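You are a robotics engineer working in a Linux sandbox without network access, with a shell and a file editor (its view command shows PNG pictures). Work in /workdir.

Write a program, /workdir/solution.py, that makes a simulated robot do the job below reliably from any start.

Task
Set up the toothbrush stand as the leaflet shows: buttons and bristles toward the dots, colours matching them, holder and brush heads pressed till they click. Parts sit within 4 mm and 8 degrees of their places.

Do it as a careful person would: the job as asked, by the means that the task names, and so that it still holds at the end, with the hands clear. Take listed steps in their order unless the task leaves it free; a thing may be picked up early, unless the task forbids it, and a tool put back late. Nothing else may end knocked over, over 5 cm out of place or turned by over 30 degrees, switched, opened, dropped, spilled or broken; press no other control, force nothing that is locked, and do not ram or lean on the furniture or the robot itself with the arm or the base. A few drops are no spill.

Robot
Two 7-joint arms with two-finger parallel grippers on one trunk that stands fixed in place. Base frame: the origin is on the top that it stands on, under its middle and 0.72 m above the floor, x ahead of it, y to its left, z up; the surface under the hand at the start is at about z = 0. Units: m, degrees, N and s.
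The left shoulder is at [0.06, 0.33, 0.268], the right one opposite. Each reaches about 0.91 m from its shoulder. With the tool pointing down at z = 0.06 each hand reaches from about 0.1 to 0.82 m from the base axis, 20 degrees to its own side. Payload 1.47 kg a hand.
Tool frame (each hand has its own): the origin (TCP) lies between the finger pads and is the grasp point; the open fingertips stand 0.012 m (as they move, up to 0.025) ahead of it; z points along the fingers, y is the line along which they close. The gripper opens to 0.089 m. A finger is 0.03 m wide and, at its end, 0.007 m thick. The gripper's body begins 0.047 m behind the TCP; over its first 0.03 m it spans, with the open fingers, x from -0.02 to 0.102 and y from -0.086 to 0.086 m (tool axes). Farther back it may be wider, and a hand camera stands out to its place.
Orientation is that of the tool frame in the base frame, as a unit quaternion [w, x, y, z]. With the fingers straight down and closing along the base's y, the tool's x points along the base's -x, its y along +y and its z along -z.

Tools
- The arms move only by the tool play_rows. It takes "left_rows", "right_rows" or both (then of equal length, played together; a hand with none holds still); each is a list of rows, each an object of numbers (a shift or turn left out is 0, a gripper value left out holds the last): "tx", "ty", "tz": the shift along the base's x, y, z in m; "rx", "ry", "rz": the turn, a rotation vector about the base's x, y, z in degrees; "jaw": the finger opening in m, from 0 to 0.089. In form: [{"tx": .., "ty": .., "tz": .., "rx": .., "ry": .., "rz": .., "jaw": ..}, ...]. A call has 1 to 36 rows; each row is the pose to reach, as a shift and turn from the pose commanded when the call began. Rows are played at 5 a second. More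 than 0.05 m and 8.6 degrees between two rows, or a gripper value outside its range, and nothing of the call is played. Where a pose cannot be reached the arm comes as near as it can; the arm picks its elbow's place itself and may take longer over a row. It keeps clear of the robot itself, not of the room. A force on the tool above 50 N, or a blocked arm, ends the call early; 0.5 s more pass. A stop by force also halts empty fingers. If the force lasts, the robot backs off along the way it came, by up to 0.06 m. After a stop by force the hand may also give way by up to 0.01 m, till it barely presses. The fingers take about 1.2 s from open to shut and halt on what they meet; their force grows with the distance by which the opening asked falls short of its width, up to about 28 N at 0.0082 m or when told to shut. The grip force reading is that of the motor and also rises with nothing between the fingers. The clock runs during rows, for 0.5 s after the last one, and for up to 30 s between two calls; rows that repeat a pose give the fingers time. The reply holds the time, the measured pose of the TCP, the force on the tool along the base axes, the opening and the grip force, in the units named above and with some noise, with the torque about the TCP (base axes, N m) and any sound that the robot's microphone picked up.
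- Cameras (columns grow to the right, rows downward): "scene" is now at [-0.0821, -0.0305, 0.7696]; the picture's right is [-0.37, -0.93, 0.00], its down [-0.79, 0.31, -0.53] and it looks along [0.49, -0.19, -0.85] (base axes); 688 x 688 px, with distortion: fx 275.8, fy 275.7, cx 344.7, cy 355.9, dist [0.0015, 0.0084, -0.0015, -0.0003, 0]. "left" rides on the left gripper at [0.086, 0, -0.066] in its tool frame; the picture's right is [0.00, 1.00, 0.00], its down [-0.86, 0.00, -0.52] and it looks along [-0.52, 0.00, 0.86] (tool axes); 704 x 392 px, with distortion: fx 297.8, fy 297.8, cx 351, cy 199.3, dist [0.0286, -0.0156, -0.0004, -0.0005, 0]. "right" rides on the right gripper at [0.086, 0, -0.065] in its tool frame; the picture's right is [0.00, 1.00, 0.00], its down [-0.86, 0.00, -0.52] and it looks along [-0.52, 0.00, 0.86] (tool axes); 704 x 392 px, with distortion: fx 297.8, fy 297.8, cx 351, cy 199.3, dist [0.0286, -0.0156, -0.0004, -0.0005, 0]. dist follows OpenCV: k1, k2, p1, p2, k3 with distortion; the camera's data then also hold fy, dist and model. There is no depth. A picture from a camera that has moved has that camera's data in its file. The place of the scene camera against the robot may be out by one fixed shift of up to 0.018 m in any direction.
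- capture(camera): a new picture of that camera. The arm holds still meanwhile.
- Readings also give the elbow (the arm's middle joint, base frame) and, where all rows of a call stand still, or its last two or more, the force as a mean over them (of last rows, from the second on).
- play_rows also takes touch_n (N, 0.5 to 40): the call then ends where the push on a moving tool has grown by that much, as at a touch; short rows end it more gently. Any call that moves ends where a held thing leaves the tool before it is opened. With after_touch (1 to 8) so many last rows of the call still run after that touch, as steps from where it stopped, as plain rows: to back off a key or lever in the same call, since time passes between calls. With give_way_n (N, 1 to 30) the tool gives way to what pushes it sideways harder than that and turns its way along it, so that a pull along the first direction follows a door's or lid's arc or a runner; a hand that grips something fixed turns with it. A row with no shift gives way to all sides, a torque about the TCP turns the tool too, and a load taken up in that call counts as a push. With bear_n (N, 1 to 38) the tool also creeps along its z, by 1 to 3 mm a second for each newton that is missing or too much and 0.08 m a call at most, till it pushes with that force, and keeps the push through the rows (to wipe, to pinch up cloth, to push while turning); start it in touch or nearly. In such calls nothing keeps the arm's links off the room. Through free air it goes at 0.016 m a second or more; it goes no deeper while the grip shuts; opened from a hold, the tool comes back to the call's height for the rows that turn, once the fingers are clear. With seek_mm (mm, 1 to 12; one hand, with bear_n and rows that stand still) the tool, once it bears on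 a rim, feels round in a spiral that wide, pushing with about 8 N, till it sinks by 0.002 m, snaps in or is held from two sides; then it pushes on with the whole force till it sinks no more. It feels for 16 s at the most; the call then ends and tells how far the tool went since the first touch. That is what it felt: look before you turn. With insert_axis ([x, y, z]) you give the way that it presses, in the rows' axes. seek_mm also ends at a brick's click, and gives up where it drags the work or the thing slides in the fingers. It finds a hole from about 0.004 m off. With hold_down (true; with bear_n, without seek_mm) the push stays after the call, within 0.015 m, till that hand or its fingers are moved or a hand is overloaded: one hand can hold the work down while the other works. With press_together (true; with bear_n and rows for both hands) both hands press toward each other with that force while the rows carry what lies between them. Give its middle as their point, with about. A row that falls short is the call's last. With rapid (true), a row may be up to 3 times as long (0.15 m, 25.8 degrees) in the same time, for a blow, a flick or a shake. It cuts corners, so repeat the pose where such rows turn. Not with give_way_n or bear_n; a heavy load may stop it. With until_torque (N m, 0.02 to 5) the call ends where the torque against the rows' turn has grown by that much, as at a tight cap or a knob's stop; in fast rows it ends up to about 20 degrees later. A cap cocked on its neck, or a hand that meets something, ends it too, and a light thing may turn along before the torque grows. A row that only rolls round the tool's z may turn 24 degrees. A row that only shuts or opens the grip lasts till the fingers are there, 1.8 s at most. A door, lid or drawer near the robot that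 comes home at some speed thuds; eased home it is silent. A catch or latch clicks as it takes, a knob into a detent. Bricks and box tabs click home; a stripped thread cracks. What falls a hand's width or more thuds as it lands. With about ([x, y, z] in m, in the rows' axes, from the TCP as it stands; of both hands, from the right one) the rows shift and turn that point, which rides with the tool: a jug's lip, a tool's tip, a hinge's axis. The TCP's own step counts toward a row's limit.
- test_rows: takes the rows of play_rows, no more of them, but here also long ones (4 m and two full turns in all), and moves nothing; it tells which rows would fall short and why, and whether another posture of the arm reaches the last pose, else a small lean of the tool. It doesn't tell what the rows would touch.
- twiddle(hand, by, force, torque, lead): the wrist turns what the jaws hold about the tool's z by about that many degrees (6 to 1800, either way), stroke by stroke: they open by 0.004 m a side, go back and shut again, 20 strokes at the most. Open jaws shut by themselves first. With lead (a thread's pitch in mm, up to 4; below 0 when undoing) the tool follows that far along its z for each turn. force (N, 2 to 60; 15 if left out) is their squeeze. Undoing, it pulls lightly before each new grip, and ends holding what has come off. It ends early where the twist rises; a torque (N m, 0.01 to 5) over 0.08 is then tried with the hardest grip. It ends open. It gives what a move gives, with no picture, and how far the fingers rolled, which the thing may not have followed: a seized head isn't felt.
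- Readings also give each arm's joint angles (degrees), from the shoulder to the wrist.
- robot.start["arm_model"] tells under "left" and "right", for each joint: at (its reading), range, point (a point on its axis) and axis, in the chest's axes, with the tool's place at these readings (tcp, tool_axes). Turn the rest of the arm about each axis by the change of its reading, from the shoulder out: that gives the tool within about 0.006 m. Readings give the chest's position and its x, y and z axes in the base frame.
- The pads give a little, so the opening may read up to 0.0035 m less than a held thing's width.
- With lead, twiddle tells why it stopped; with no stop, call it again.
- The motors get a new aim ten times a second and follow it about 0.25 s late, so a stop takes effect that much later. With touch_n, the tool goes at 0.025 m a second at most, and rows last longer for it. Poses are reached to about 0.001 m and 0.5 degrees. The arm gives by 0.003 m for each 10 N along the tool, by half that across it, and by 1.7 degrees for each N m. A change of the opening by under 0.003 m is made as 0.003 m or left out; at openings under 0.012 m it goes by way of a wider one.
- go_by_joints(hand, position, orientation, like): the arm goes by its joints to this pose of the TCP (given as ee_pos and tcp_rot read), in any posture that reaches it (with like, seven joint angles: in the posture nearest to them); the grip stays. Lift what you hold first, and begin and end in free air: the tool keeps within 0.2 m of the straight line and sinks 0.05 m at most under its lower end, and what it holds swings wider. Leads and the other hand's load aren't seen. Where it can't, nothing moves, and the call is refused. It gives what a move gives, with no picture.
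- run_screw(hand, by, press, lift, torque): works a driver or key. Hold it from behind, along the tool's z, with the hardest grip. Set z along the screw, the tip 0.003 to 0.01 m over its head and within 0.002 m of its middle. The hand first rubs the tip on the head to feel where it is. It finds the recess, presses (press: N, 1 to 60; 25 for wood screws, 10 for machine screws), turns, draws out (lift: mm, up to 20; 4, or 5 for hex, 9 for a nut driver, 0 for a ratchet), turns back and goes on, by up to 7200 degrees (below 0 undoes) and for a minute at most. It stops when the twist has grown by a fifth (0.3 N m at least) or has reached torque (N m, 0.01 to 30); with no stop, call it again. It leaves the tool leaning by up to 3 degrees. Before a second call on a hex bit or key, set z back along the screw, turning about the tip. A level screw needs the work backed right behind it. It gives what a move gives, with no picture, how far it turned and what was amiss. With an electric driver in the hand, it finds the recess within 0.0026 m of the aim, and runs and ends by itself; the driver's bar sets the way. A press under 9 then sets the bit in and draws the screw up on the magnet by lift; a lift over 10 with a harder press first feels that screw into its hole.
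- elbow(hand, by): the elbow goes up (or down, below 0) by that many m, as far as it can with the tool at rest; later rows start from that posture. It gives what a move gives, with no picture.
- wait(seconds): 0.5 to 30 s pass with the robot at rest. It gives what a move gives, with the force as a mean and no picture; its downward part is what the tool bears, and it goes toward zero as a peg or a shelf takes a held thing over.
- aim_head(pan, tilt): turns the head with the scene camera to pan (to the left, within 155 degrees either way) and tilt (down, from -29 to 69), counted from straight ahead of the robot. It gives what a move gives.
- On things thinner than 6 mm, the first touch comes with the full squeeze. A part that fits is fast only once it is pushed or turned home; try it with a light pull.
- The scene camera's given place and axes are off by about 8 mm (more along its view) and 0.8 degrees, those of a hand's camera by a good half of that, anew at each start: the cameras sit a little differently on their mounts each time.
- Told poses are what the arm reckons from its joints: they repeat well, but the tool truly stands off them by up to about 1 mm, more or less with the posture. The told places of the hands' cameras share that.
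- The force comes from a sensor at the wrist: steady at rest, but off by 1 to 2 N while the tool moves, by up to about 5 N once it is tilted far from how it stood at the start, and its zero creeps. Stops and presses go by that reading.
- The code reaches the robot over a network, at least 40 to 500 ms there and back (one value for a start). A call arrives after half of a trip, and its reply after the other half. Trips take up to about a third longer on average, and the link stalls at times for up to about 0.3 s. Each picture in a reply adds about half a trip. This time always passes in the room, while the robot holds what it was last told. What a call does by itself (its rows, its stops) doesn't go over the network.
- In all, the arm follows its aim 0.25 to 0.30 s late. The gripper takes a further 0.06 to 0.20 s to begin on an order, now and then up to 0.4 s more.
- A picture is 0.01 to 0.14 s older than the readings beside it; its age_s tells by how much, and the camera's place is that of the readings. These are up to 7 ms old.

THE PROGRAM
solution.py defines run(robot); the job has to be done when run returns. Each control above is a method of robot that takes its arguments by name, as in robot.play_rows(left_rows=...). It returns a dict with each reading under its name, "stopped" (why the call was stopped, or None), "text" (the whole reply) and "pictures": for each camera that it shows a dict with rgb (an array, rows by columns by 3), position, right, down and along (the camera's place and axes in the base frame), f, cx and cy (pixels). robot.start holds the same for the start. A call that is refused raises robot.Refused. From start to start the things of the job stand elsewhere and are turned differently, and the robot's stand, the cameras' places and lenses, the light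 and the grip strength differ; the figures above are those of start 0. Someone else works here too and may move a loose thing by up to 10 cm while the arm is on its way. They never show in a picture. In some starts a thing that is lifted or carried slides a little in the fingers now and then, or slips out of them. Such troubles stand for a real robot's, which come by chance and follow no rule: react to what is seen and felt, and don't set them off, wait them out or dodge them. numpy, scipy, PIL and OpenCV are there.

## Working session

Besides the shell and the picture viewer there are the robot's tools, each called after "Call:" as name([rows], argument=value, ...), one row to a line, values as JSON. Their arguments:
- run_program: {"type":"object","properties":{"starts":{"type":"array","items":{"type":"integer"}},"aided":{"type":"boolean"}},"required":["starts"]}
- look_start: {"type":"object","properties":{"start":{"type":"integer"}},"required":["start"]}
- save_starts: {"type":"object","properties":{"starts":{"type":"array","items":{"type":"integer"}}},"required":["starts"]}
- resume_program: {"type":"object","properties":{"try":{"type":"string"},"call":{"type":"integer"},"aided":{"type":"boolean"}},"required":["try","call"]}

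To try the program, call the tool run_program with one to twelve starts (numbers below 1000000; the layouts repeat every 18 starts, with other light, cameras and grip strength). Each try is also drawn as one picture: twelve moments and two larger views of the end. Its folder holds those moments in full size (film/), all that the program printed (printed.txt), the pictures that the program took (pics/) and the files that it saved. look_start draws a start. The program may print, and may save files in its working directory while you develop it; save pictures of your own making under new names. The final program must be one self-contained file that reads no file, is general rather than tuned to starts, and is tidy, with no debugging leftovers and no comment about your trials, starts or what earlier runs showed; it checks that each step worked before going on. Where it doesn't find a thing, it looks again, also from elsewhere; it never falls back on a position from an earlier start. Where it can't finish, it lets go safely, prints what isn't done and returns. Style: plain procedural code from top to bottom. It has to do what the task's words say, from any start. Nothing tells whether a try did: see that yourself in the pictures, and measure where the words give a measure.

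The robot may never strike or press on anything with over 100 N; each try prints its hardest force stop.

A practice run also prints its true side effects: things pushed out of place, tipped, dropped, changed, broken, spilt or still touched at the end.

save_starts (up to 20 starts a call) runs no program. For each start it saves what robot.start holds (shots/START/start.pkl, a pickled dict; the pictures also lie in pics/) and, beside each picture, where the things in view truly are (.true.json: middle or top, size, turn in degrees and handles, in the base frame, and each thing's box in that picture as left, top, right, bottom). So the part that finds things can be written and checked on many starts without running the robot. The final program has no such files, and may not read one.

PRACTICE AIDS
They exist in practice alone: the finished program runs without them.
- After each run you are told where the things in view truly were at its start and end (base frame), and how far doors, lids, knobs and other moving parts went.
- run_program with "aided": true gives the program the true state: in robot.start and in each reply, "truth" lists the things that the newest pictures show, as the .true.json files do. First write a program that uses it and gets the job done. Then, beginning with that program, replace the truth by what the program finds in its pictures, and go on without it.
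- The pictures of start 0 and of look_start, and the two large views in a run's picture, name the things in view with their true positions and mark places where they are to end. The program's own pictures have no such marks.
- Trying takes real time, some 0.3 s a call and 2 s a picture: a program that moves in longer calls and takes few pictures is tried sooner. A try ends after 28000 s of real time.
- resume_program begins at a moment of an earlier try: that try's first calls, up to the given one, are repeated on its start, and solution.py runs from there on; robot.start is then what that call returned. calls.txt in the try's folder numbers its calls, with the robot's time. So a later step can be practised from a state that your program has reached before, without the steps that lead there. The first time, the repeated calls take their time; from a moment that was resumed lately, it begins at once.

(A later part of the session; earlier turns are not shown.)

```bash
cd /workdir && wc -l src/*.py && ls runs | tail -20
```

```text
   80 src/a_head.py
  141 src/b_shapes.py
  397 src/c_vision.py
  298 src/d_motion.py
  220 src/e_find.py
  312 src/f_plan.py
  317 src/g_job.py
 1765 total
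015_start7
016_start19
017_start0
017_start10
017_start3
017_start5
017_start7
017_start8
018_start1
018_start11
018_start12
018_start13
018_start15
018_start16
018_start17
018_start2
018_start4
018_start6
018_start7
018_start9
```

```bash
cd /workdir && cat src/a_head.py src/b_shapes.py
```

```text
"""Sets up the toothbrush stand: holder, tube, timer, tumbler, handles, rings, heads, covers.

Lengths are in metres (shapes are written in millimetres), angles in degrees.
A pose is a pair (position, rotation matrix) in the robot's base frame.
"""
from itertools import islice

import cv2
import numpy as np
from scipy.spatial import ConvexHull, cKDTree
from scipy.spatial.transform import Rotation


class Record:
    """A bundle of named values."""

    def __init__(self, **values):
        self.__dict__.update(values)


class Trouble(Exception):
    """A step did not work out."""


HANDS = ("left", "right")
state = Record()

# ---------------------------------------------------------------- geometry

UP = np.array([0.0, 0.0, 1.0])
LEVEL = np.eye(3)
STANDING = (np.zeros(3), LEVEL)


def turn(axis, degrees):
    return Rotation.from_euler(axis, degrees, degrees=True).as_matrix()


def mm(*values):
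    return np.array(values, float) / 1000


def put(pose, points):
    """Points given in the frame of a pose, in the frame that the pose is given in."""
    return points @ pose[1].T + pose[0]


def chain(a, b):
    return put(a, b[0]), a[1] @ b[1]


def invert(pose):
    return -pose[1].T @ pose[0], pose[1].T


def shifted(pose, shift):
    return pose[0] + shift, pose[1]


def nudged(pose, step):
    """The pose after a shift and a turn (radians) that are given in its own axes."""
    return chain(pose, (step[:3], Rotation.from_rotvec(step[3:]).as_matrix()))


def angle_between(a, b):
    return np.degrees(Rotation.from_matrix(a @ b.T).magnitude())


def heading(vector):
    return np.degrees(np.arctan2(vector[1], vector[0]))


def levelled(pose):
    """The nearest pose that stands flat on the table."""
    return pose[0] * [1, 1, 0], turn("z", heading(pose[1][:, 0]))


def distance(a, b):
    return float(np.linalg.norm(a - b))

# ---------------------------------------------------------------- the things and their shapes

def rounded(z, a, b, r, x=0, y=0, bulge=1):
    """A level outline from its height, half width, half depth, corner radius and middle, in mm."""
    rise = np.sin(np.radians(np.linspace(0, 90, 7))) ** (1 / bulge)
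    u, v = a - min(r, a) * (1 - rise[::-1]), b - min(r, b) * (1 - rise)
    return np.c_[np.r_[u, -u[::-1], -u, u[::-1]] + x, np.r_[v, v[::-1], -v, -v[::-1]] + y, np.full(28, z)] / 1000


def solid(colours, *sections):
    """A convex piece that is spanned by level outlines."""
    points = np.vstack([rounded(*section) for section in sections])
    planes = np.unique(ConvexHull(points).equations.round(6), axis=0)
    return Record(colours=colours, points=points, planes=planes, facing=None)


def round_solid(colours, *sections):
    """A turned piece from heights and radii."""
    return solid(colours, *[(z, r, r, r) for z, r in sections])


def mark(colours, section, facing=LEVEL):
    """A flat patch, or the mouth of a hole, that shows from one side only."""
    return Record(colours=colours, points=rounded(*section) @ facing.T, facing=facing[:, 2])


def disc(colours, z, r, x=0, y=0):
    return mark(colours, (z, r, r, r, x, y))


def solids(shape):
    return [piece for piece in shape if piece.facing is None]


def outside_by(piece, points):
    """About how far points lie outside of a piece; negative within it."""
    return (points @ piece.planes[:, :3].T + piece.planes[:, 3]).max(-1)


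def corners(thing):
    return np.vstack([piece.points for piece in solids(thing.shape)])


DOTS = {"blue": -87, "red": -29, "yellow": 29, "purple": 87}        # each dot's place along the row

SHAPES = {
    "base": [solid("white", (0, 125, 66, 12.8), (26, 125, 66, 12.8)),
             disc("hollow", 26, 25.6, -78, 31), mark("hollow", (26, 53, 23.5, 4.8, 50, 31))]
    + [mark("hollow", (26, 15, 12.5, 8.3, x, -28)) for x in DOTS.values()]
    + [disc(colour, 26, 6.3, x, -53) for colour, x in DOTS.items()],
    "leaflet": [solid("white", (0, 210, 1, 0, 0, -95), (267, 210, 1, 0, 0, 51)),
                solid("", (3, 205, 90, 0), (255, 205, 1, 0, 0, 51))],
    "post": [round_solid("", (0, 52), (75, 52)), solid("", (60, 95, 32, 9, -50), (105, 95, 32, 9, -50)),
             solid("", (105, 35, 25, 9, -45), (700, 40, 25, 9, -70))],
    "pedestal": [round_solid("", (0, 64), (12, 64)), round_solid("", (12, 58), (330, 58)),
                 solid("", (10, 30, 30, 9, -70), (60, 30, 30, 9, -70))],
    "hand": [solid("", (-320, 70, 70, 30), (-100, 95, 75, 30, 30), (-44, 80, 90, 30, 45), (30, 25, 65, 9))],
    "rack": [solid("wood", (0, 104.4, 49.5, 1), (8, 104.4, 49.5, 1))],
    "holder": [solid("green", (0, 52.5, 23, 6), (36, 52.5, 23, 6)),
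               disc("hollow", 36, 15.2, -22), disc("hollow", 36, 12.1, 28)],
    "tube": [round_solid("teal", (0, 13.9), (21.9, 14.2)),
             solid("white", (21.9, 13.3, 14.3, 99), (39.6, 14.3, 12.5, 99)),
             solid("teal", (39.6, 14.3, 12.5, 99), (61, 16, 10.1, 99), (84.6, 18, 6.1, 99)),
             solid("white", (84.6, 18, 6.1, 99), (112.3, 20.6, 0.7, 99))],
    "timer": [round_solid("orange", (0, 11.3), (11.8, 11.3)), round_solid("", (11.8, 8), (63.2, 8)),
              round_solid("orange", (63.2, 11.3), (74, 11.3), (75, 10.3))],
    "tumbler": [round_solid("green", (0, 24.3), (74.8, 29.1)), disc("hollow", 74.8, 26)],
    "handle": [solid("white", *[(z, 14.6 * size, 12.1 * size, 99, 0, 0, 1.5)
                                for z, size in ((0, 0.86), (3.5, 1), (76, 1), (101, 0.93), (115, 0.735))]),
               round_solid("any", (115, 2.1), (139.3, 2.1), (140, 1.4)),
               mark("hollow", (12, 6.5, 27, 0, 0, 57), turn("x", 90))],
    "head": [round_solid("white", (0, 7.45), (14.8, 6.55), (38, 3.35)), round_solid("white", (38, 3.35), (47.5, 2.7)),
             solid("white", (47.5, 5.4, 2.1, 1.2, 0, 1.7), (67, 5.4, 2.1, 1.2, 0, 1.7), (68, 4.6, 1.3, 0.8, 0, 1.7)),
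             solid("teal blue white", (49.2, 4.2, 5.2, 0.5, 0, -5.6), (64.9, 4.2, 5.2, 0.5, 0, -5.6))],
}
for hue in DOTS:
    SHAPES[hue + " ring"] = [round_solid(hue, (0, 9.1), (8.1, 9.1)), disc("hollow", 8.1, 3.3)]
    SHAPES[hue + " cover"] = [solid(hue, (0, 8.2, 10.05, 3), (24.5, 8.2, 10.05, 3), (25.4, 7.3, 9.2, 3)),
                              mark("hollow", (0, 7, 8.8, 2), turn("x", 180))]


def new_thing(name, pose):
    return Record(name=name, kind=name.split()[-1], shape=SHAPES[name], pose=pose, host=None)


def named(name):
    return [thing for thing in state.things if thing.name == name]


def loose(name):
    return [thing for thing in named(name) if thing.host is None]


def middle(thing):
    return put(thing.pose, (corners(thing).min(0) + corners(thing).max(0)) / 2)


def resting(name, side, leans=np.arange(-12, 12.1, 0.5)):
    """How a thing comes to lie, centred on the origin, when it falls on one of its sides."""
    points = corners(new_thing(name, STANDING))
    centre = (points.min(0) + points.max(0)) / 2
    axes = min([turn("y", lean) @ side for lean in leans], key=lambda axes: -((points - centre) @ axes[2]).min())
    return -axes @ centre - UP * ((points - centre) @ axes[2]).min(), axes


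def on_side(*rolls):
    return [turn("y", 90) @ turn("z", roll) for roll in rolls]


UPSIDE_DOWN = [turn("y", 180)]
SIDES = {"holder": on_side(90, 270) + UPSIDE_DOWN, "tube": on_side(90), "timer": on_side(0),
         "tumbler": on_side(0) + UPSIDE_DOWN, "handle": on_side(0, 90, 180, 270), "head": on_side(0, 90, 180, 270),
         "ring": on_side(0), "cover": on_side(0, 90) + UPSIDE_DOWN}


def fallen_poses(name):
    return [resting(name, side) for side in SIDES.get(name.split()[-1], [])]


def leaning_poses(name):
    return [resting(name, rest[1], [lean]) for rest in fallen_poses(name) if abs(rest[1][2, 2]) < 0.5 for lean in (-50, -25, 30)]


def box_corners(low, high):
    return np.array([[x, y, z] for x in (low[0], high[0]) for y in (low[1], high[1]) for z in (low[2], high[2])])


def fingertip(opening):
    """How far the fingertips stand ahead of the TCP: the fingers ride on a linkage."""
    return np.sqrt(0.055 ** 2 - (opening / 2 - 0.009) ** 2) - 0.030


def finger_boxes(opening):
    """Boxes (low corner, high corner) in the tool frame round both fingers and their links."""
    tip, pad = fingertip(opening), opening / 2
    boxes = []
    for half, outer, start, end in mm((15.5, 7, 17, 0), (15.5, 12.5, 40, 17), (17, 21, 50, 38), (17, 42, 75, 50)):
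        boxes.append((np.array([-half, pad, tip - start]), np.array([half, pad + outer, tip - end])))
        boxes.append((np.array([-half, -pad - outer, tip - start]), np.array([half, -pad, tip - end])))
    return boxes
```

```bash
cd /workdir && cat src/c_vision.py
```

```text
# ---------------------------------------------------------------- pictures and colours

CAMERA_AXES = np.array([[0, 1, 0], [-0.8556, 0, -0.5176], [-0.5176, 0, 0.8556]]).T
CAMERA = (mm(86.5, 0, -66.7), Rotation.from_matrix(CAMERA_AXES).as_matrix())
TABLE_SHADE = np.array([0.39, 0.48, 0.61])      # the table top's colour against white

# Each colour is a stretch in the plane (log red/green, log blue/yellow) of a white-balanced picture.
HUES = {
    "white": ((0.01, -0.03), (-0.03, 0.05)), "table": ((-0.14, 0.20), (-0.22, 0.31)),
    "blue": ((-0.25, 0.47), (-0.60, 0.85)), "teal": ((-0.58, 0.36), (-1.20, 0.62)),
    "green": ((-0.24, 0.08), (-0.42, 0.13)), "purple": ((0.10, 0.30), (0.30, 0.45)),
    "red": ((0.42, -0.12), (1.30, -0.55)), "orange": ((0.38, -0.52), (0.60, -1.15)),
    "yellow": ((0.07, -0.58), (0.12, -1.20)), "wood": ((0.08, -0.19), (0.14, -0.38)),
}


def hue_tables():
    """For each colour, how much of each place in the colour plane belongs to it."""
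    grid = np.stack(np.meshgrid(*[np.linspace(-1.6, 1.6, 256)] * 2, indexing="ij"), -1)
    gaps = []
    for start, end in np.array(list(HUES.values())):
        along = np.clip((grid - start) @ (end - start) / np.sum((end - start) ** 2), 0, 1)
        gaps.append(np.linalg.norm(grid - start - along[..., None] * (end - start), axis=-1))
    weights = np.exp(-(np.array(gaps) - np.min(gaps, 0)) / 0.03)
    return dict(zip(HUES, (weights / weights.sum(0)).astype(np.float32)))


HUE_TABLES = hue_tables()


def table_colour(rgb):
    pixels = rgb[::4, ::4].reshape(-1, 3).astype(float)
    red, green, blue = pixels.T
    bluish = (blue > 1.1 * red) & (blue > 0.98 * green) & (green > red) & (green > 50) & (green < 160)
    return np.median(pixels[bluish], 0) if bluish.mean() > 0.1 else None


def likeness(view, pixels, colours):
    """How far (0 to 1) each pixel has one of these colours."""
    level = np.log((pixels + np.float32(8)) / (state.white[view.hand] + 8))
    red, green, blue = level[..., 0], level[..., 1], level[..., 2]
    light = (red + green + blue) / 3
    if colours == "black":
        return np.clip((-1.05 - light) / 0.25, 0, 1)
    cell = [np.clip((v + 1.6) * 80, 0, 255).astype(np.intp) for v in (red - green, blue - (red + green) / 2)]
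    total = 0
    for name in colours.split():
        darkest = {"white": -1.35, "wood": -1.1, "table": -1.1}.get(name, -2.4)
        total = total + HUE_TABLES[name][cell[0], cell[1]] * np.clip((light - darkest) / 0.2 + 1, 0, 1)
    return total


def camera_pose(view):
    return chain(view.tool, state.mount[view.hand])


def project(view, points):
    """Pixel places of points; those behind the camera land far outside of the picture."""
    local = put(invert(camera_pose(view)), points)
    depth = np.maximum(local[..., 2], 1e-3)
    x, y = np.clip(local[..., 0] / depth, -1.7, 1.7), np.clip(local[..., 1] / depth, -1.2, 1.2)
    k1, k2, p1, p2 = view.dist[:4]
    r2 = x * x + y * y
    grow = 1 + r2 * (k1 + k2 * r2)
    u = view.cx + view.fx * (x * grow + 2 * p1 * x * y + p2 * (r2 + 2 * x * x))
    v = view.cy + view.fy * (y * grow + p1 * (r2 + 2 * y * y) + 2 * p2 * x * y)
    return np.stack([u, v], -1)


def sample(image, places):
    places = places.astype(np.float32)
    return cv2.remap(image, places[..., 0], places[..., 1], cv2.INTER_LINEAR)


def new_view(hand, picture, position, opening):
    """A picture with the tool's pose and a mask of the pixels that the fingers leave free."""
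    axes = np.array([picture["right"], picture["down"], picture["along"]]).T
    view = Record(
        hand=hand, rgb=np.ascontiguousarray(picture["rgb"]), opening=opening,
        tool=(np.array(position), Rotation.from_matrix(axes @ CAMERA[1].T).as_matrix()),
        fx=picture["f"], fy=picture["fy"], cx=picture["cx"], cy=picture["cy"], dist=picture["dist"])
    table = table_colour(view.rgb)
    if table is not None and len(state.tables[hand]) < 12:
        state.tables[hand].append(table)
        state.white[hand] = (np.median(state.tables[hand], 0) / TABLE_SHADE).astype(np.float32)
    mask_fingers(view)
    return view


def mask_fingers(view):
    view.free = np.zeros(view.rgb.shape[:2], np.uint8)
    view.free[3:-3, 3:-3] = 1
    for low, high in finger_boxes(view.opening):
        outline = cv2.convexHull(np.round(project(view, put(view.tool, box_corners(low, high)))).astype(np.int32))
        cv2.fillConvexPoly(view.free, outline, 0)
    view.free = cv2.erode(view.free, np.ones((5, 5), np.uint8))


# ---------------------------------------------------------------- fitting shapes to pictures

def behind(piece, eye, points):
    """Which of these points a piece hides from the eye."""
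    start = piece.planes[:, :3] @ eye + piece.planes[:, 3] + 3e-4
    rate = (points - eye) @ piece.planes[:, :3].T + 1e-12
    crossing = -start / rate
    return np.where(rate < 0, crossing, 0).max(1) < np.where(rate > 0, crossing, 1).min(1, initial=1)


def in_the_way(view, thing):
    """The other things that may hide some of this one."""
    eye = camera_pose(view)[0]

    def cone(other):
        rays = put(other.pose, corners(other)[::3]) - eye
        rays /= np.linalg.norm(rays, axis=1, keepdims=True)
        axis = rays.mean(0) / np.linalg.norm(rays.mean(0))
        return axis, np.arccos(min((rays @ axis).min(), 1))

    axis, spread = cone(thing)
    near = []
    for other in state.things:
        other_axis, other_spread = cone(other)
        if other is not thing and np.arccos(min(axis @ other_axis, 1)) < spread + other_spread:
            near.append(other)
    return near


def in_sight(view, thing, points):
    """Which of these points on a thing neither the fingers nor other things hide."""
    eye, shown = camera_pose(view)[0], sample(view.free, project(view, points)[None])[0] > 0
    for other in in_the_way(view, thing):
        for piece in solids(other.shape):
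            shown &= ~behind(piece, put(invert(other.pose), eye), put(invert(other.pose), points))
    return shown


def outlines(view, thing, others):
    """For each piece of a thing: the points of its outline that the camera sees, with their outward directions."""
    eye = camera_pose(view)[0]
    for piece in thing.shape:
        sight = put(invert(thing.pose), eye) - piece.points[0]
        if not piece.colours or piece.facing is not None and sight @ piece.facing < 0.2 * np.linalg.norm(sight):
            continue
        points = put(thing.pose, piece.points)
        places = project(view, points).astype(np.float32)
        order = cv2.convexHull(places, returnPoints=False)[:, 0]
        sides = np.roll(places[order], -1, 0) - places[order]
        lengths = np.linalg.norm(sides, axis=1) + 1e-6
        ends = np.cumsum(lengths)
        count = int(np.clip(ends[-1] / 2.5, 8, 110))
        at = (np.arange(count) + 0.5) * ends[-1] / count
        side = np.searchsorted(ends, at)
        back = ((ends[side] - at) / lengths[side])[:, None]
        rim = back * points[order[side]] + (1 - back) * points[order[(side + 1) % len(order)]]
        spots = project(view, rim)
        shown = sample(view.free, spots[None])[0] > 0
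        for other in [thing] + others:
            frame = invert(other.pose)
            for cover in solids(other.shape):
                if shown.any() and not (cover is piece and other is thing):
                    shown[shown] = ~behind(cover, put(frame, eye), put(frame, rim[shown]))
        if shown.any():
            yield piece, rim[shown], spots[shown], (sides[:, ::-1] * [1, -1] / lengths[:, None])[side[shown]]


def find_edges(view, piece, spots, normals, reach):
    """How far (pixels) along each normal the piece's edge lies in the picture, and how clear that edge is."""
    steps = np.arange(-reach - 8, reach + 3.01, 0.5)
    line = spots[:, None] + steps[:, None] * normals[:, None]
    beside = 0.8 * normals[:, None, ::-1] * [1, -1]
    profile = sum(sample(view.rgb, line + k * beside).astype(np.float32) for k in (-1, 0, 1)) / 3

    def at(values, pixels=0):
        return values[:, 16 + int(2 * pixels):len(steps) - 6 + int(2 * pixels)]

    change = (at(profile, 0.5) - at(profile, -0.5)) * (200 / state.white[view.hand])
    slope, trust = np.linalg.norm(change, axis=-1), 0.6
    if piece.colours == "hollow":
        slope, trust = np.maximum(change.sum(-1), 0) / 3 ** 0.5, 1 - likeness(view, at(profile, 1), "black")
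    elif piece.colours != "any":
        like = likeness(view, profile, piece.colours)
        inside = np.max([(at(like, -2) + at(like, -3)) / 2, 0.7 * at(like, -5), 0.5 * at(like, -8)], 0)
        trust = inside * (1 - 0.4 * (at(like, 2) + at(like, 3)))
    offsets = at(steps[None])[0]
    peak = np.zeros_like(slope, bool)
    peak[:, 1:-1] = (slope[:, 1:-1] >= slope[:, :-2]) & (slope[:, 1:-1] > slope[:, 2:])
    clear = np.minimum(slope / 12, 3) ** 0.7 * trust * peak * (slope > 3) * (sample(view.free, at(line)) > 0)
    best = np.clip(np.argmax(clear * np.exp(-0.5 * (offsets / reach) ** 2), 1), 1, len(offsets) - 2)
    rows = np.arange(len(spots))
    before, top, after = (slope[rows, best + k] for k in (-1, 0, 1))
    fine = np.clip((before - after) / (2 * (before - 2 * top + after) - 1e-6), -0.5, 0.5)
    return offsets[best] + 0.5 * fine, np.clip(clear[rows, best] / 0.5 - 0.2, 0, 1)


def measure(view, thing, others, reach):
    """Outline points, how their pixels move outward per metre, the misses (pixels) and their weights."""
    found = [(rim, spots, normals, *find_edges(view, piece, spots, normals, reach))
             for piece, rim, spots, normals in outlines(view, thing, others)]
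    if not found:
        return np.zeros((0, 3)), np.zeros((0, 3)), np.zeros(0), np.zeros(0)
    rim, spots, normals, miss, weight = map(np.concatenate, zip(*found))
    moved = project(view, rim[:, None] + 1e-4 * LEVEL) - spots[:, None]
    return rim, np.einsum("nij,nj->ni", moved, normals) / 1e-4, miss, weight


def lever(pose, points, rates):
    """How the outline's pixels move with a shift and a turn of the pose in its own axes."""
    return np.hstack([rates @ pose[1], np.cross(points - pose[0], rates) @ pose[1]])


def robust_step(rates, miss, weight, slack, pull, scale):
    """Least squares that discounts stray edges; each unknown is drawn toward pull, to within its slack."""
    step = np.zeros(len(slack))
    for loose in (4, 2, 1, 1, 1):
        share = weight / (1 + ((miss - rates @ step) / (scale * loose)) ** 2) ** 2
        step = np.linalg.solve(rates.T * share @ rates + np.diag(slack ** -2.0), rates.T * share @ miss + pull / slack ** 2)
    return step


def riders(thing):
    """The parts that have been set on a thing, and those on them."""
    return [found for part in state.things if part.host is thing for found in [part] + riders(part)]


def place(thing, pose):
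    """Gives a thing a new pose; what has been set on it goes along."""
    change = chain(pose, invert(thing.pose))
    for member in [thing] + riders(thing):
        position, axes = chain(change, member.pose)
        member.pose = position, Rotation.from_matrix(axes).as_matrix()


def fit(views, thing, slack, reaches=(6, 3, 2), axes=None):
    """Moves a thing, with its riders, till the outline meets the pictures; gives the share of it that does.

    slack: by how much it may give, as a shift (mm) and a turn (degrees) along the axes (its own, if none).
    """
    slack = np.r_[mm(*slack[:3]), np.radians(slack[3:])] + 1e-7
    sights = [(view, member, in_the_way(view, member)) for view in views for member in [thing] + riders(thing)]
    gone, support = np.zeros(6), 0.0
    for reach in reaches:
        found = [measure(*sight, reach) for sight in sights]
        if sum(len(rim) for rim, *_ in found) < 8:
            return 0.0
        points, rates, miss, weight = map(np.concatenate, zip(*found))
        frame = thing.pose if axes is None else (thing.pose[0], axes)
        rates = lever(frame, points, rates)
        step = robust_step(rates, miss, weight, slack, -gone, reach / 2.5)
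        place(thing, chain(nudged(frame, step), chain(invert(frame), thing.pose)))
        gone = gone + step
        support = float(np.mean(weight * (np.abs(miss - rates @ step) < 1)))
    return support


def refit(views, thing, slack, least, shifts=()):
    """Brings a thing's pose up to date, if the pictures show at least this share of its outline near there."""
    before, trials = thing.pose, []
    for shift, reaches in [(0, (3, 2, 2))] + [(shift, (9, 5, 3, 2)) for shift in shifts]:
        place(thing, shifted(before, shift))
        trials.append((fit(views, thing, slack, reaches, LEVEL) - 0.03 * len(reaches[3:]), thing.pose))
        if trials[-1][0] > 0.85:
            break
    support, pose = max(trials, key=lambda trial: trial[0])
    place(thing, pose if support > least else before)
    return support > least


def share_in_view(view, thing):
    return sample(view.free, project(view, put(thing.pose, corners(thing)))[None]).mean()


def best_views(views, thing, count):
    """The views that show most of the thing from nearest by."""
    worth = [share_in_view(view, thing) ** 2 / distance(view.tool[0], thing.pose[0]) for view in views]
    return [views[k] for k in np.argsort(worth)[::-1][:count] if worth[k] > 0.1]


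def calibrate(views, things, reaches):
    """Finds how the cameras truly sit on the hands, together with the poses of these things."""
    slack = np.r_[np.tile([0.005] * 3 + [0.01] * 3, 2), np.tile([0.01, 0.01, 1e-7, 1e-7, 1e-7, 0.1], len(things))]
    for reach in reaches:
        rows = []
        for view in views:
            for k, thing in enumerate(things):
                points, rates, miss, weight = measure(view, thing, in_the_way(view, thing), reach)
                block = np.zeros((len(miss), 2 + len(things), 6))
                block[:, HANDS.index(view.hand)] = -lever(camera_pose(view), points, rates)
                block[:, 2 + k] = lever(thing.pose, points, rates)
                rows.append((block.reshape(len(miss), len(slack)), miss, weight))
        steps = robust_step(*map(np.concatenate, zip(*rows)), slack, 0 * slack, reach / 2.5).reshape(-1, 6)
        for hand, step in zip(HANDS, steps):
            state.mount[hand] = nudged(state.mount[hand], step)
        for thing, step in zip(things, steps[2:]):
            thing.pose = nudged(thing.pose, step)
    for view in views:
        mask_fingers(view)


# ---------------------------------------------------------------- searching the table

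TRIAL_TURNS = {"base": [0, 180], "holder": [0, 180], "handle": range(0, 360, 60), "head": range(0, 360, 90),
               "tube": [0, 60, 120], "cover": [0, 60, 120]}


def colour_map(views, colours, points):
    """How well the views agree that there is something of these colours at each point."""
    if colours == "no table":
        return np.clip(1 - 6 * colour_map(views, "table", points), 0, 1)
    total, weights = 0, 1.5
    for view in views:
        places = project(view, points)
        weight = sample(view.free, places) / np.sum((points - view.tool[0]) ** 2, -1).clip(0.04)
        total = total + weight * likeness(view, sample(view.rgb, places), colours)
        weights = weights + weight
    return (total / weights).astype(np.float32)


def without_known(view):
    """The view with the known things painted over, as far as its pixels have their colours."""
    rgb, (eye, axes) = view.rgb.copy(), camera_pose(view)
    for thing, piece in [(thing, piece) for thing in state.things for piece in solids(thing.shape)]:
        points = put(thing.pose, np.linspace(piece.points, np.roll(piece.points, 28, 0), 8).reshape(-1, 3))
        places = np.round(project(view, points[(points - eye) @ axes[:, 2] > 0.02])).astype(np.int32)
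        if len(places):
            covered = cv2.fillConvexPoly(np.zeros_like(view.free), cv2.convexHull(places), 1)
            covered = cv2.dilate(covered, np.ones((3, 3), np.uint8)) > 0
            covered[covered] = likeness(view, view.rgb[covered], piece.colours.replace("any", "") or "white") > 0.3
            rgb[covered] = TABLE_SHADE * state.white[view.hand]
    return Record(**dict(view.__dict__, rgb=rgb))


def level_grid(centre, radius, cell, z):
    steps = np.arange(-int(radius / cell), int(radius / cell) + 1) * cell
    x, y = np.meshgrid(centre[0] + steps, centre[1] + steps, indexing="ij")
    return np.dstack([x, y, np.full_like(x, z)]).astype(np.float32)


def likely_spots(views, thing, rest, centre, radius, count):
    """Where, and turned how, a thing that rests like this matches the colours in the views best."""
    size = np.linalg.norm(put(rest, corners(thing))[:, :2], axis=1).max()
    cell = np.clip(size / 20, 0.0025, 0.008)
    yaws = np.arange(0, 360, 10 if size > 0.03 else 45)
    scores = layers = 0
    for piece in solids(thing.shape):
        low, high = np.sort(put(rest, piece.points)[:, 2])[[0, -1]]
        for z in np.linspace(low, high, 2 * int((high - low) / 0.04) + 3)[1::2] if piece.colours not in ("", "any") else []:
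            stencil = put(invert(rest), level_grid((0, 0), size + 5 * cell, cell, z))
            inside = outside_by(piece, stencil) < cell / 2
            gap = np.min([outside_by(other, stencil) for other in solids(thing.shape)], 0)
            around = (gap > 1.5 * cell) & (gap < 4.5 * cell)
            kernel = (inside / inside.sum() - around / around.sum()).astype(np.float32)
            seen = colour_map(views, piece.colours, level_grid(centre, radius, cell, z))
            layers += 1
            turns = [cv2.getRotationMatrix2D([len(kernel) // 2] * 2, float(yaw), 1) for yaw in yaws]
            scores = scores + np.array([cv2.filter2D(seen, -1, cv2.warpAffine(kernel, t, kernel.shape)) for t in turns])
    best, grid = scores.max(0), level_grid(centre, radius, cell, 0).astype(float)
    for _ in range(count):
        i, j = np.unravel_index(best.argmax(), best.shape)
        yield (grid[i, j], turn("z", yaws[scores[:, i, j].argmax()])), best[i, j] / layers
        best[np.linalg.norm(grid - grid[i, j], axis=-1) < max(0.015, size / 2)] = -9


def overlaps(thing):
    middles = put(thing.pose, np.array([piece.points.mean(0) for piece in solids(thing.shape)]))
    return any(outside_by(piece, put(invert(other.pose), middles)).min() < 0.001
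               for other in state.things if other is not thing for piece in solids(other.shape))


def judged(views, thing, match, handicap=0.0):
    """The thing with its support: less unless two views show it, more where its holes and marks are seen too."""
    shape = [piece if piece.facing is not None else Record(**dict(piece.__dict__, colours="")) for piece in thing.shape]
    outline, marks = (fit(views, Record(shape=pieces, pose=thing.pose), (0,) * 6, (2,)) for pieces in (thing.shape, shape))
    points = put(thing.pose, corners(thing)[::3])
    shown = min(sum(in_sight(view, thing, points).mean() for view in views) / 1.4, 1)
    thing.support, thing.match = outline * (1 + 0.1 * marks) * shown * (points[:, 2].min() > -0.003) - handicap, match
    return thing


def search(views, painted, name, rest, centre, radius, count):
    """Things of this name that the views may show resting like this near a place."""
    turns = TRIAL_TURNS.get(name.split()[-1], [0]) if abs(rest[1][2, 2]) > 0.9 else [0, 180]
    for spot, match in likely_spots(painted, new_thing(name, rest), rest, centre, radius, count):
        for yaw in turns if match > 0.1 else []:
            thing = new_thing(name, chain((spot[0], turn("z", yaw) @ spot[1]), rest))
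            near = best_views(views, thing, 5)
            if near and not overlaps(thing):
                fit(near[:3], thing, (10, 10, 0, 0, 0, 30), (8, 5, 3), LEVEL)
                fit(near, thing, (5, 5, 0, 0, 0, 20), (3, 2), LEVEL)
                yield judged(near, thing, match)


def propped(views, flat):
    """The same thing, with leave to lean on others."""
    thing, near = new_thing(flat.name, flat.pose), best_views(views, flat, 5)
    for reaches in ((12, 9, 7, 5), (5, 4, 3), (3, 2, 2)):
        fit(near, thing, (10, 10, 10, 15, 15, 15), reaches)
    return judged(near, thing, flat.match, 0.12)
```

```bash
cd /workdir && cat src/d_motion.py
```

```text
# ---------------------------------------------------------------- moving the arms

SIDE = {"left": 1, "right": -1}
SHOULDER = {hand: np.array([0.06, 0.33 * SIDE[hand], 0.268]) for hand in HANDS}
WIDE = 0.089
WRIST = 0.25            # from the TCP back to the wrist
REACH = 0.705           # from the shoulder to the wrist
UPPER_ARM, FOREARM, WRIST_LINK = 0.298, 0.351, 0.076


def other_hand(hand):
    return HANDS[1 - HANDS.index(hand)]


def hands_in_order():
    return [state.main, other_hand(state.main)]


def tool(yaw, tilt=0):
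    """Fingers down and leaning by tilt toward yaw; the camera is on the other side."""
    return turn("z", yaw) @ turn("y", -tilt) @ np.diag([-1.0, 1.0, -1.0])


def reading(hand):
    w, x, y, z = state.reply[hand + "_tcp_rot"]
    return np.array(state.reply[hand + "_ee_pos"]), Rotation.from_quat([x, y, z, w]).as_matrix()


def opening(hand):
    return state.reply[hand + "_opening"]


def joints(hand):
    return list(state.reply[hand + "_joint angles"])


def wrist_offset(hand, pose):
    return pose[0] - WRIST * pose[1][:, 2] - SHOULDER[hand]


def to_polar(hand, pose):
    """The wrist's radius and bearing from the shoulder, and the hand's twist against that bearing."""
    wrist = wrist_offset(hand, pose)
    return np.array([np.hypot(*wrist[:2]), heading(wrist), (heading(pose[1][:, 1]) - 90 - heading(wrist)) % 360])


def from_polar(hand, radius, bearing, twist, z, tilt=0):
    return np.r_[SHOULDER[hand][:2] + radius * turn("z", bearing)[:2, 0], z], tool(bearing + twist, tilt)


def station(hand, radius, outward, twist, z, tilt=0):
    """A polar pose that is mirrored for the two hands."""
    return from_polar(hand, radius, SIDE[hand] * outward, SIDE[hand] * twist, z, tilt)


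def drawn_in(hand, pose):
    """The pose, brought nearer to the shoulder if the arm is too short for it."""
    wrist = wrist_offset(hand, pose)
    share = np.sqrt(REACH ** 2 - wrist[2] ** 2) / np.hypot(*wrist[:2])
    return shifted(pose, np.r_[wrist[:2], 0] * min(share - 1, 0))


def line(start, goal, step=0.045):
    """Poses along the straight way to a goal, at most a row apart."""
    shift, spin = goal[0] - start[0], Rotation.from_matrix(goal[1] @ start[1].T).as_rotvec()
    count = int(max(np.linalg.norm(shift) / step, np.degrees(np.linalg.norm(spin)) / 8.3)) + 1
    return [(start[0] + shift * k / count, Rotation.from_rotvec(spin * k / count).as_matrix() @ start[1])
            for k in range(1, count + 1)]


def rows_for(hand, poses, jaw, longest_turn):
    """Rows for the poses, up to the one that is turned farther than this from the hand's aim."""
    position, axes = state.aim[hand]
    rows, spin = [], np.zeros(3)
    for p, r in poses[:36]:
        short = Rotation.from_matrix(r @ axes.T).as_rotvec(degrees=True)
        spin = min(short, short * (1 - 360 / (np.linalg.norm(short) + 1e-9)), key=lambda way: distance(way, spin))
        if np.linalg.norm(spin) > longest_turn:
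            break
        rows.append(dict(zip(("tx", "ty", "tz", "rx", "ry", "rz"), np.r_[p - position, spin].tolist())))
    return rows if jaw is None else [dict(row, jaw=float(np.clip(jaw, 0, WIDE))) for row in rows]


def reachable(hand, poses, jaw):
    """Asks the robot whether the arm can go through these poses."""
    try:
        return "fall short" not in state.robot.test_rows(**{hand + "_rows": rows_for(hand, poses, jaw, 290)})["text"]
    except state.robot.Refused:
        return False


def arrive(hand, reply, goal):
    """Takes note of the reply to a move; gives whether the hand got to its goal."""
    state.reply = reply
    state.heard += str(reply.get("heard", ""))
    position, axes = reading(hand)
    kept_axes = angle_between(axes, goal[1]) < 1.5
    there = not reply["stopped"] and kept_axes and distance(position, goal[0]) < 0.004
    state.aim[hand] = goal[0] if there else position, goal[1] if kept_axes else axes
    return there


def play(hand, poses, jaw=None, **options):
    """Plays one row for each pose; gives whether the hand arrived."""
    while poses:
        rows = rows_for(hand, poses, jaw, 170)
        if not arrive(hand, state.robot.play_rows(**{hand + "_rows": rows}, **options), poses[len(rows) - 1]):
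            return False
        poses = poses[len(rows):]
    return True


def move(hand, goal, step=0.045, **options):
    """Goes straight to a pose, by step a row, and comes to rest there."""
    return play(hand, line(state.aim[hand], goal, step) + [goal] * 2, **options)


def rise(hand, height, step=0.01):
    return move(hand, drawn_in(hand, shifted(state.aim[hand], UP * height)), step)


def set_jaw(hand, width):
    play(hand, [state.aim[hand]] * 2, width)


def right_elbow(hand):
    """Rows let the elbow drift sideways; this brings it back to the top while the hand stays where it is."""
    pose, like = state.aim[hand], joints(hand)
    if abs(like[2]) > 7:
        like[0], like[2], like[4] = -SIDE[hand] * float(to_polar(hand, pose)[1]), 0, 0
        x, y, z, w = Rotation.from_matrix(pose[1]).as_quat().tolist()
        try:
            reply = state.robot.go_by_joints(hand=hand, position=pose[0].tolist(), orientation=[w, x, y, z], like=like)
        except state.robot.Refused:
            reply = state.robot.elbow(hand=hand, by=0.2)
        arrive(hand, reply, pose)


def look(hand):
    picture = state.robot.capture(camera=hand)["pictures"][hand]
    return new_view(hand, picture, reading(hand)[0], opening(hand))


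# ---------------------------------------------------------------- keeping clear

def surface(shape):
    """Points all over the outside of a shape."""
    found = []
    for piece in solids(shape):
        size = np.ptp(piece.points, axis=0).max()
        step = np.clip(size / 35, 0.003, 0.012)
        shares = np.linspace(0, 1, int(size / step) + 2)
        weights = np.array([(a, b, 1 - a - b) for a in shares for b in shares if a + b < 1.001])
        points = (weights @ piece.points[ConvexHull(piece.points).simplices]).reshape(-1, 3)
        found.append(points[np.unique((points / step).round() @ [1, 1e3, 1e6], return_index=True)[1]])
    return np.vstack(found)


SURFACES = {name: surface(shape) for name, shape in SHAPES.items()}
SURFACES["leaflet"] *= [1.03, 1.08, 1.03]
BODY_BOXES = [(mm(-24, -56, -80), mm(24, 56, -47)), (mm(-42, -56, -170), mm(42, 56, -80)),
              (mm(66, -24, -100), mm(115, 24, -44)), (mm(30, -18, -145), mm(100, 18, -80)),
              (mm(-60, -60, -320), mm(60, 60, -170))]
HAND_CORNERS = np.vstack([box_corners(*box) for box in BODY_BOXES + finger_boxes(WIDE)])


def obstacles(*leave_out):
    return np.vstack([put(thing.pose, SURFACES[thing.name]) for thing in state.things if thing not in leave_out])


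def hand_bulk(*openings):
    """A bulk is a list of frames in the tool's frame, each with its boxes."""
    return [(STANDING, np.array(BODY_BOXES + [box for width in openings for box in finger_boxes(width)]))]


def load_bulk(part, grip):
    return [(grip, np.array([(piece.points.min(0), piece.points.max(0)) for piece in solids(part.shape)]))]


def clearance(points, pose, bulk):
    """The least distance (up to 5 cm) between the points and a bulk that rides with a pose."""
    least = 0.05
    for frame, boxes in bulk:
        local = put(invert(chain(pose, frame)), points)
        local = local[np.all((local > boxes.min((0, 1)) - least) & (local < boxes.max((0, 1)) + least), 1), None]
        gaps = np.maximum(np.maximum(boxes[:, 0] - local, local - boxes[:, 1]), 0)
        least = float(np.sqrt(np.sum(gaps ** 2, -1).min(initial=least ** 2)))
    return least


def lowest(pose, boxes):
    return pose[0][2] + (np.array(boxes) * pose[1][2]).min(1).sum(1).min()


def height_of(pose, bulk):
    return min(lowest(chain(pose, frame), boxes) for frame, boxes in bulk)


def arm_line(hand, pose):
    """Points along the upper arm and the forearm while the elbow stands up; the elbow is the fourth."""
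    wrist = wrist_offset(hand, pose)
    outward = np.r_[wrist[:2], 0] / np.hypot(*wrist[:2])
    inward = pose[1][2, 2] * outward - (pose[1][:, 2] @ outward) * UP
    end = wrist + WRIST_LINK * inward / np.linalg.norm(inward)
    span = np.linalg.norm(end)
    slope = np.arctan2(end[2], end @ outward)
    slope += np.arccos(np.clip((UPPER_ARM ** 2 + span ** 2 - FOREARM ** 2) / (2 * UPPER_ARM * span), -1, 1))
    elbow = UPPER_ARM * (np.cos(slope) * outward + np.sin(slope) * UP)
    return SHOULDER[hand] + np.vstack([np.linspace(0.4 * elbow, elbow, 4), np.linspace(elbow, end, 8)[1:]])


def arm_room(hand, pose):
    """The room that the arm has to spare toward the wall and the leaflet."""
    if state.wall is None:
        return 0.05
    arm, leaflet, (normal, offset) = arm_line(hand, pose), named("leaflet")[0], state.wall
    sideways = abs(np.sin(np.radians(heading(arm[-1] - SHOULDER[hand]) - heading(normal))))
    farthest = max(arm[3] @ normal + 0.06 + 0.1 * sideways, arm[-1] @ normal + 0.08, (put(pose, HAND_CORNERS) @ normal).max())
    return min(offset - 0.015 - farthest, outside_by(leaflet.shape[1], put(invert(leaflet.pose), arm)).min() - 0.07)


def routes(hand, start, goal, bulk, leave_out, twist=180):
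    """Free ways up, round the shoulder and down again, the lowest first; twist tells how the wrist is wound."""
    idle = put(reading(other_hand(hand)), SURFACES["hand"])
    points = np.vstack([obstacles(leave_out), idle[:len(idle) * (clearance(idle, start, bulk) > 0.015)]])

    def room(pose):
        return min(clearance(points, pose, bulk), arm_room(hand, pose), height_of(pose, bulk))

    def climb(pose, level, least):
        for lift in (0.04, 1, 0):
            top = drawn_in(hand, shifted(pose, UP * min(lift, level[0][2] - pose[0][2])))
            if (all(room(between) >= least for between in line(pose, top, 0.02))
                    and all(room(between) > 0.012 for between in line(top, level, 0.02))):
                return [pose, top, level]
        return None

    ends, heights = np.array([to_polar(hand, start), to_polar(hand, goal)]), np.array([start[0][2], goal[0][2]])
    ends[0, 2] += 360 * round((twist - ends[0, 2]) / 360)
    floor = max(heights.min(), (0.05 if leave_out else 0.16) - height_of((np.zeros(3), tool(0)), bulk))
    for z in np.arange(floor, max(floor, 0.45) + 0.03, 0.04) if room(goal) >= 0.001 else []:
        for near, far in ((0.28, 0.7), (0.28, 0.3), (0.2, 0.2)):
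            a, b = np.c_[np.clip(ends, (near, -170, 15), (far, 170, 345)), np.maximum(heights, z)]
            length = np.linalg.norm([b[0] - a[0], np.radians(b[1] - a[1]) * max(a[0], b[0]), b[3] - a[3]])
            count = int(max(length / 0.045, abs(sum(b[1:3] - a[1:3])) / 8.2)) + 2
            arc = [drawn_in(hand, from_polar(hand, *key)) for key in np.linspace(a, b, count)]
            up = all(room(pose) > 0.025 for pose in arc) and climb(start, arc[0], min(room(start), 0))
            down = up and climb(goal, arc[-1], 0.001)
            if down:
                yield Record(up=up, arc=arc[1:], down=down[::-1], swing=abs(b[1] - a[1]),
                             outline=up[1:] + arc[1:-1:count // 9 + 1] + down[::-1])
                break


def free_way(hand, goal, jaw, further=()):
    """A route from where the hand is that the robot says it can follow, and on through further poses."""
    bulk = hand_bulk(opening(hand), jaw or opening(hand)) + (load_bulk(state.held, state.grip) if state.held else [])
    ways = routes(hand, state.aim[hand], goal, bulk, state.held, 180 + SIDE[hand] * joints(hand)[6])
    return next((way for way in islice(ways, 3) if reachable(hand, [*way.outline, *further], jaw)), None)


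def travel(hand, goal, jaw=None):
    """Takes the hand, and what it holds, to a pose by a free way."""
    way = free_way(hand, goal, jaw)
    if way is None:
        raise Trouble("there is no free way for the %s hand" % hand)
    length = len(way.arc) // int(way.swing / 40 + 1) + 1
    legs = [way.arc[k:k + length] for k in range(0, len(way.arc), length)] + [way.down[1:] + [goal] * 2]
    legs[0] = way.up[1:2] + way.up[1:] + legs[0]
    for leg in legs:
        play(hand, [pose for a, b in zip([state.aim[hand]] + leg, leg + leg[-1:]) for pose in line(a, b, 0.049)], jaw)
        if leg is not legs[-1] and not state.reply["stopped"]:
            right_elbow(hand)
        if state.reply["stopped"] or distance(reading(hand)[0], leg[-1][0]) > 0.01:
            raise Trouble("the %s hand was stopped on its way" % hand)


def park(hand):
    """Takes an arm up and out of the other's way: the main one out along the wall, the other one drawn in."""
    goals = [station(hand, 0.25, -10, 180, 0.42)]
    if state.wall and hand == state.main:
        goals.insert(0, station(hand, 0.5, (SIDE[hand] * heading(state.wall[0])) % 180 - 90, 180, 0.42))
    elif state.wall:
        goals.insert(0, station(hand, 0.2, 5, 320, 0.45))
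    for goal in goals:
        if distance(state.aim[hand][0], goal[0]) < 0.01:
            return
        if free_way(hand, goal, None):
            return travel(hand, goal)
    raise Trouble("the %s arm can't get out of the way" % hand)


def use(hand):
    """Clears the field for one hand."""
    park(other_hand(hand))
    state.hand = hand
```

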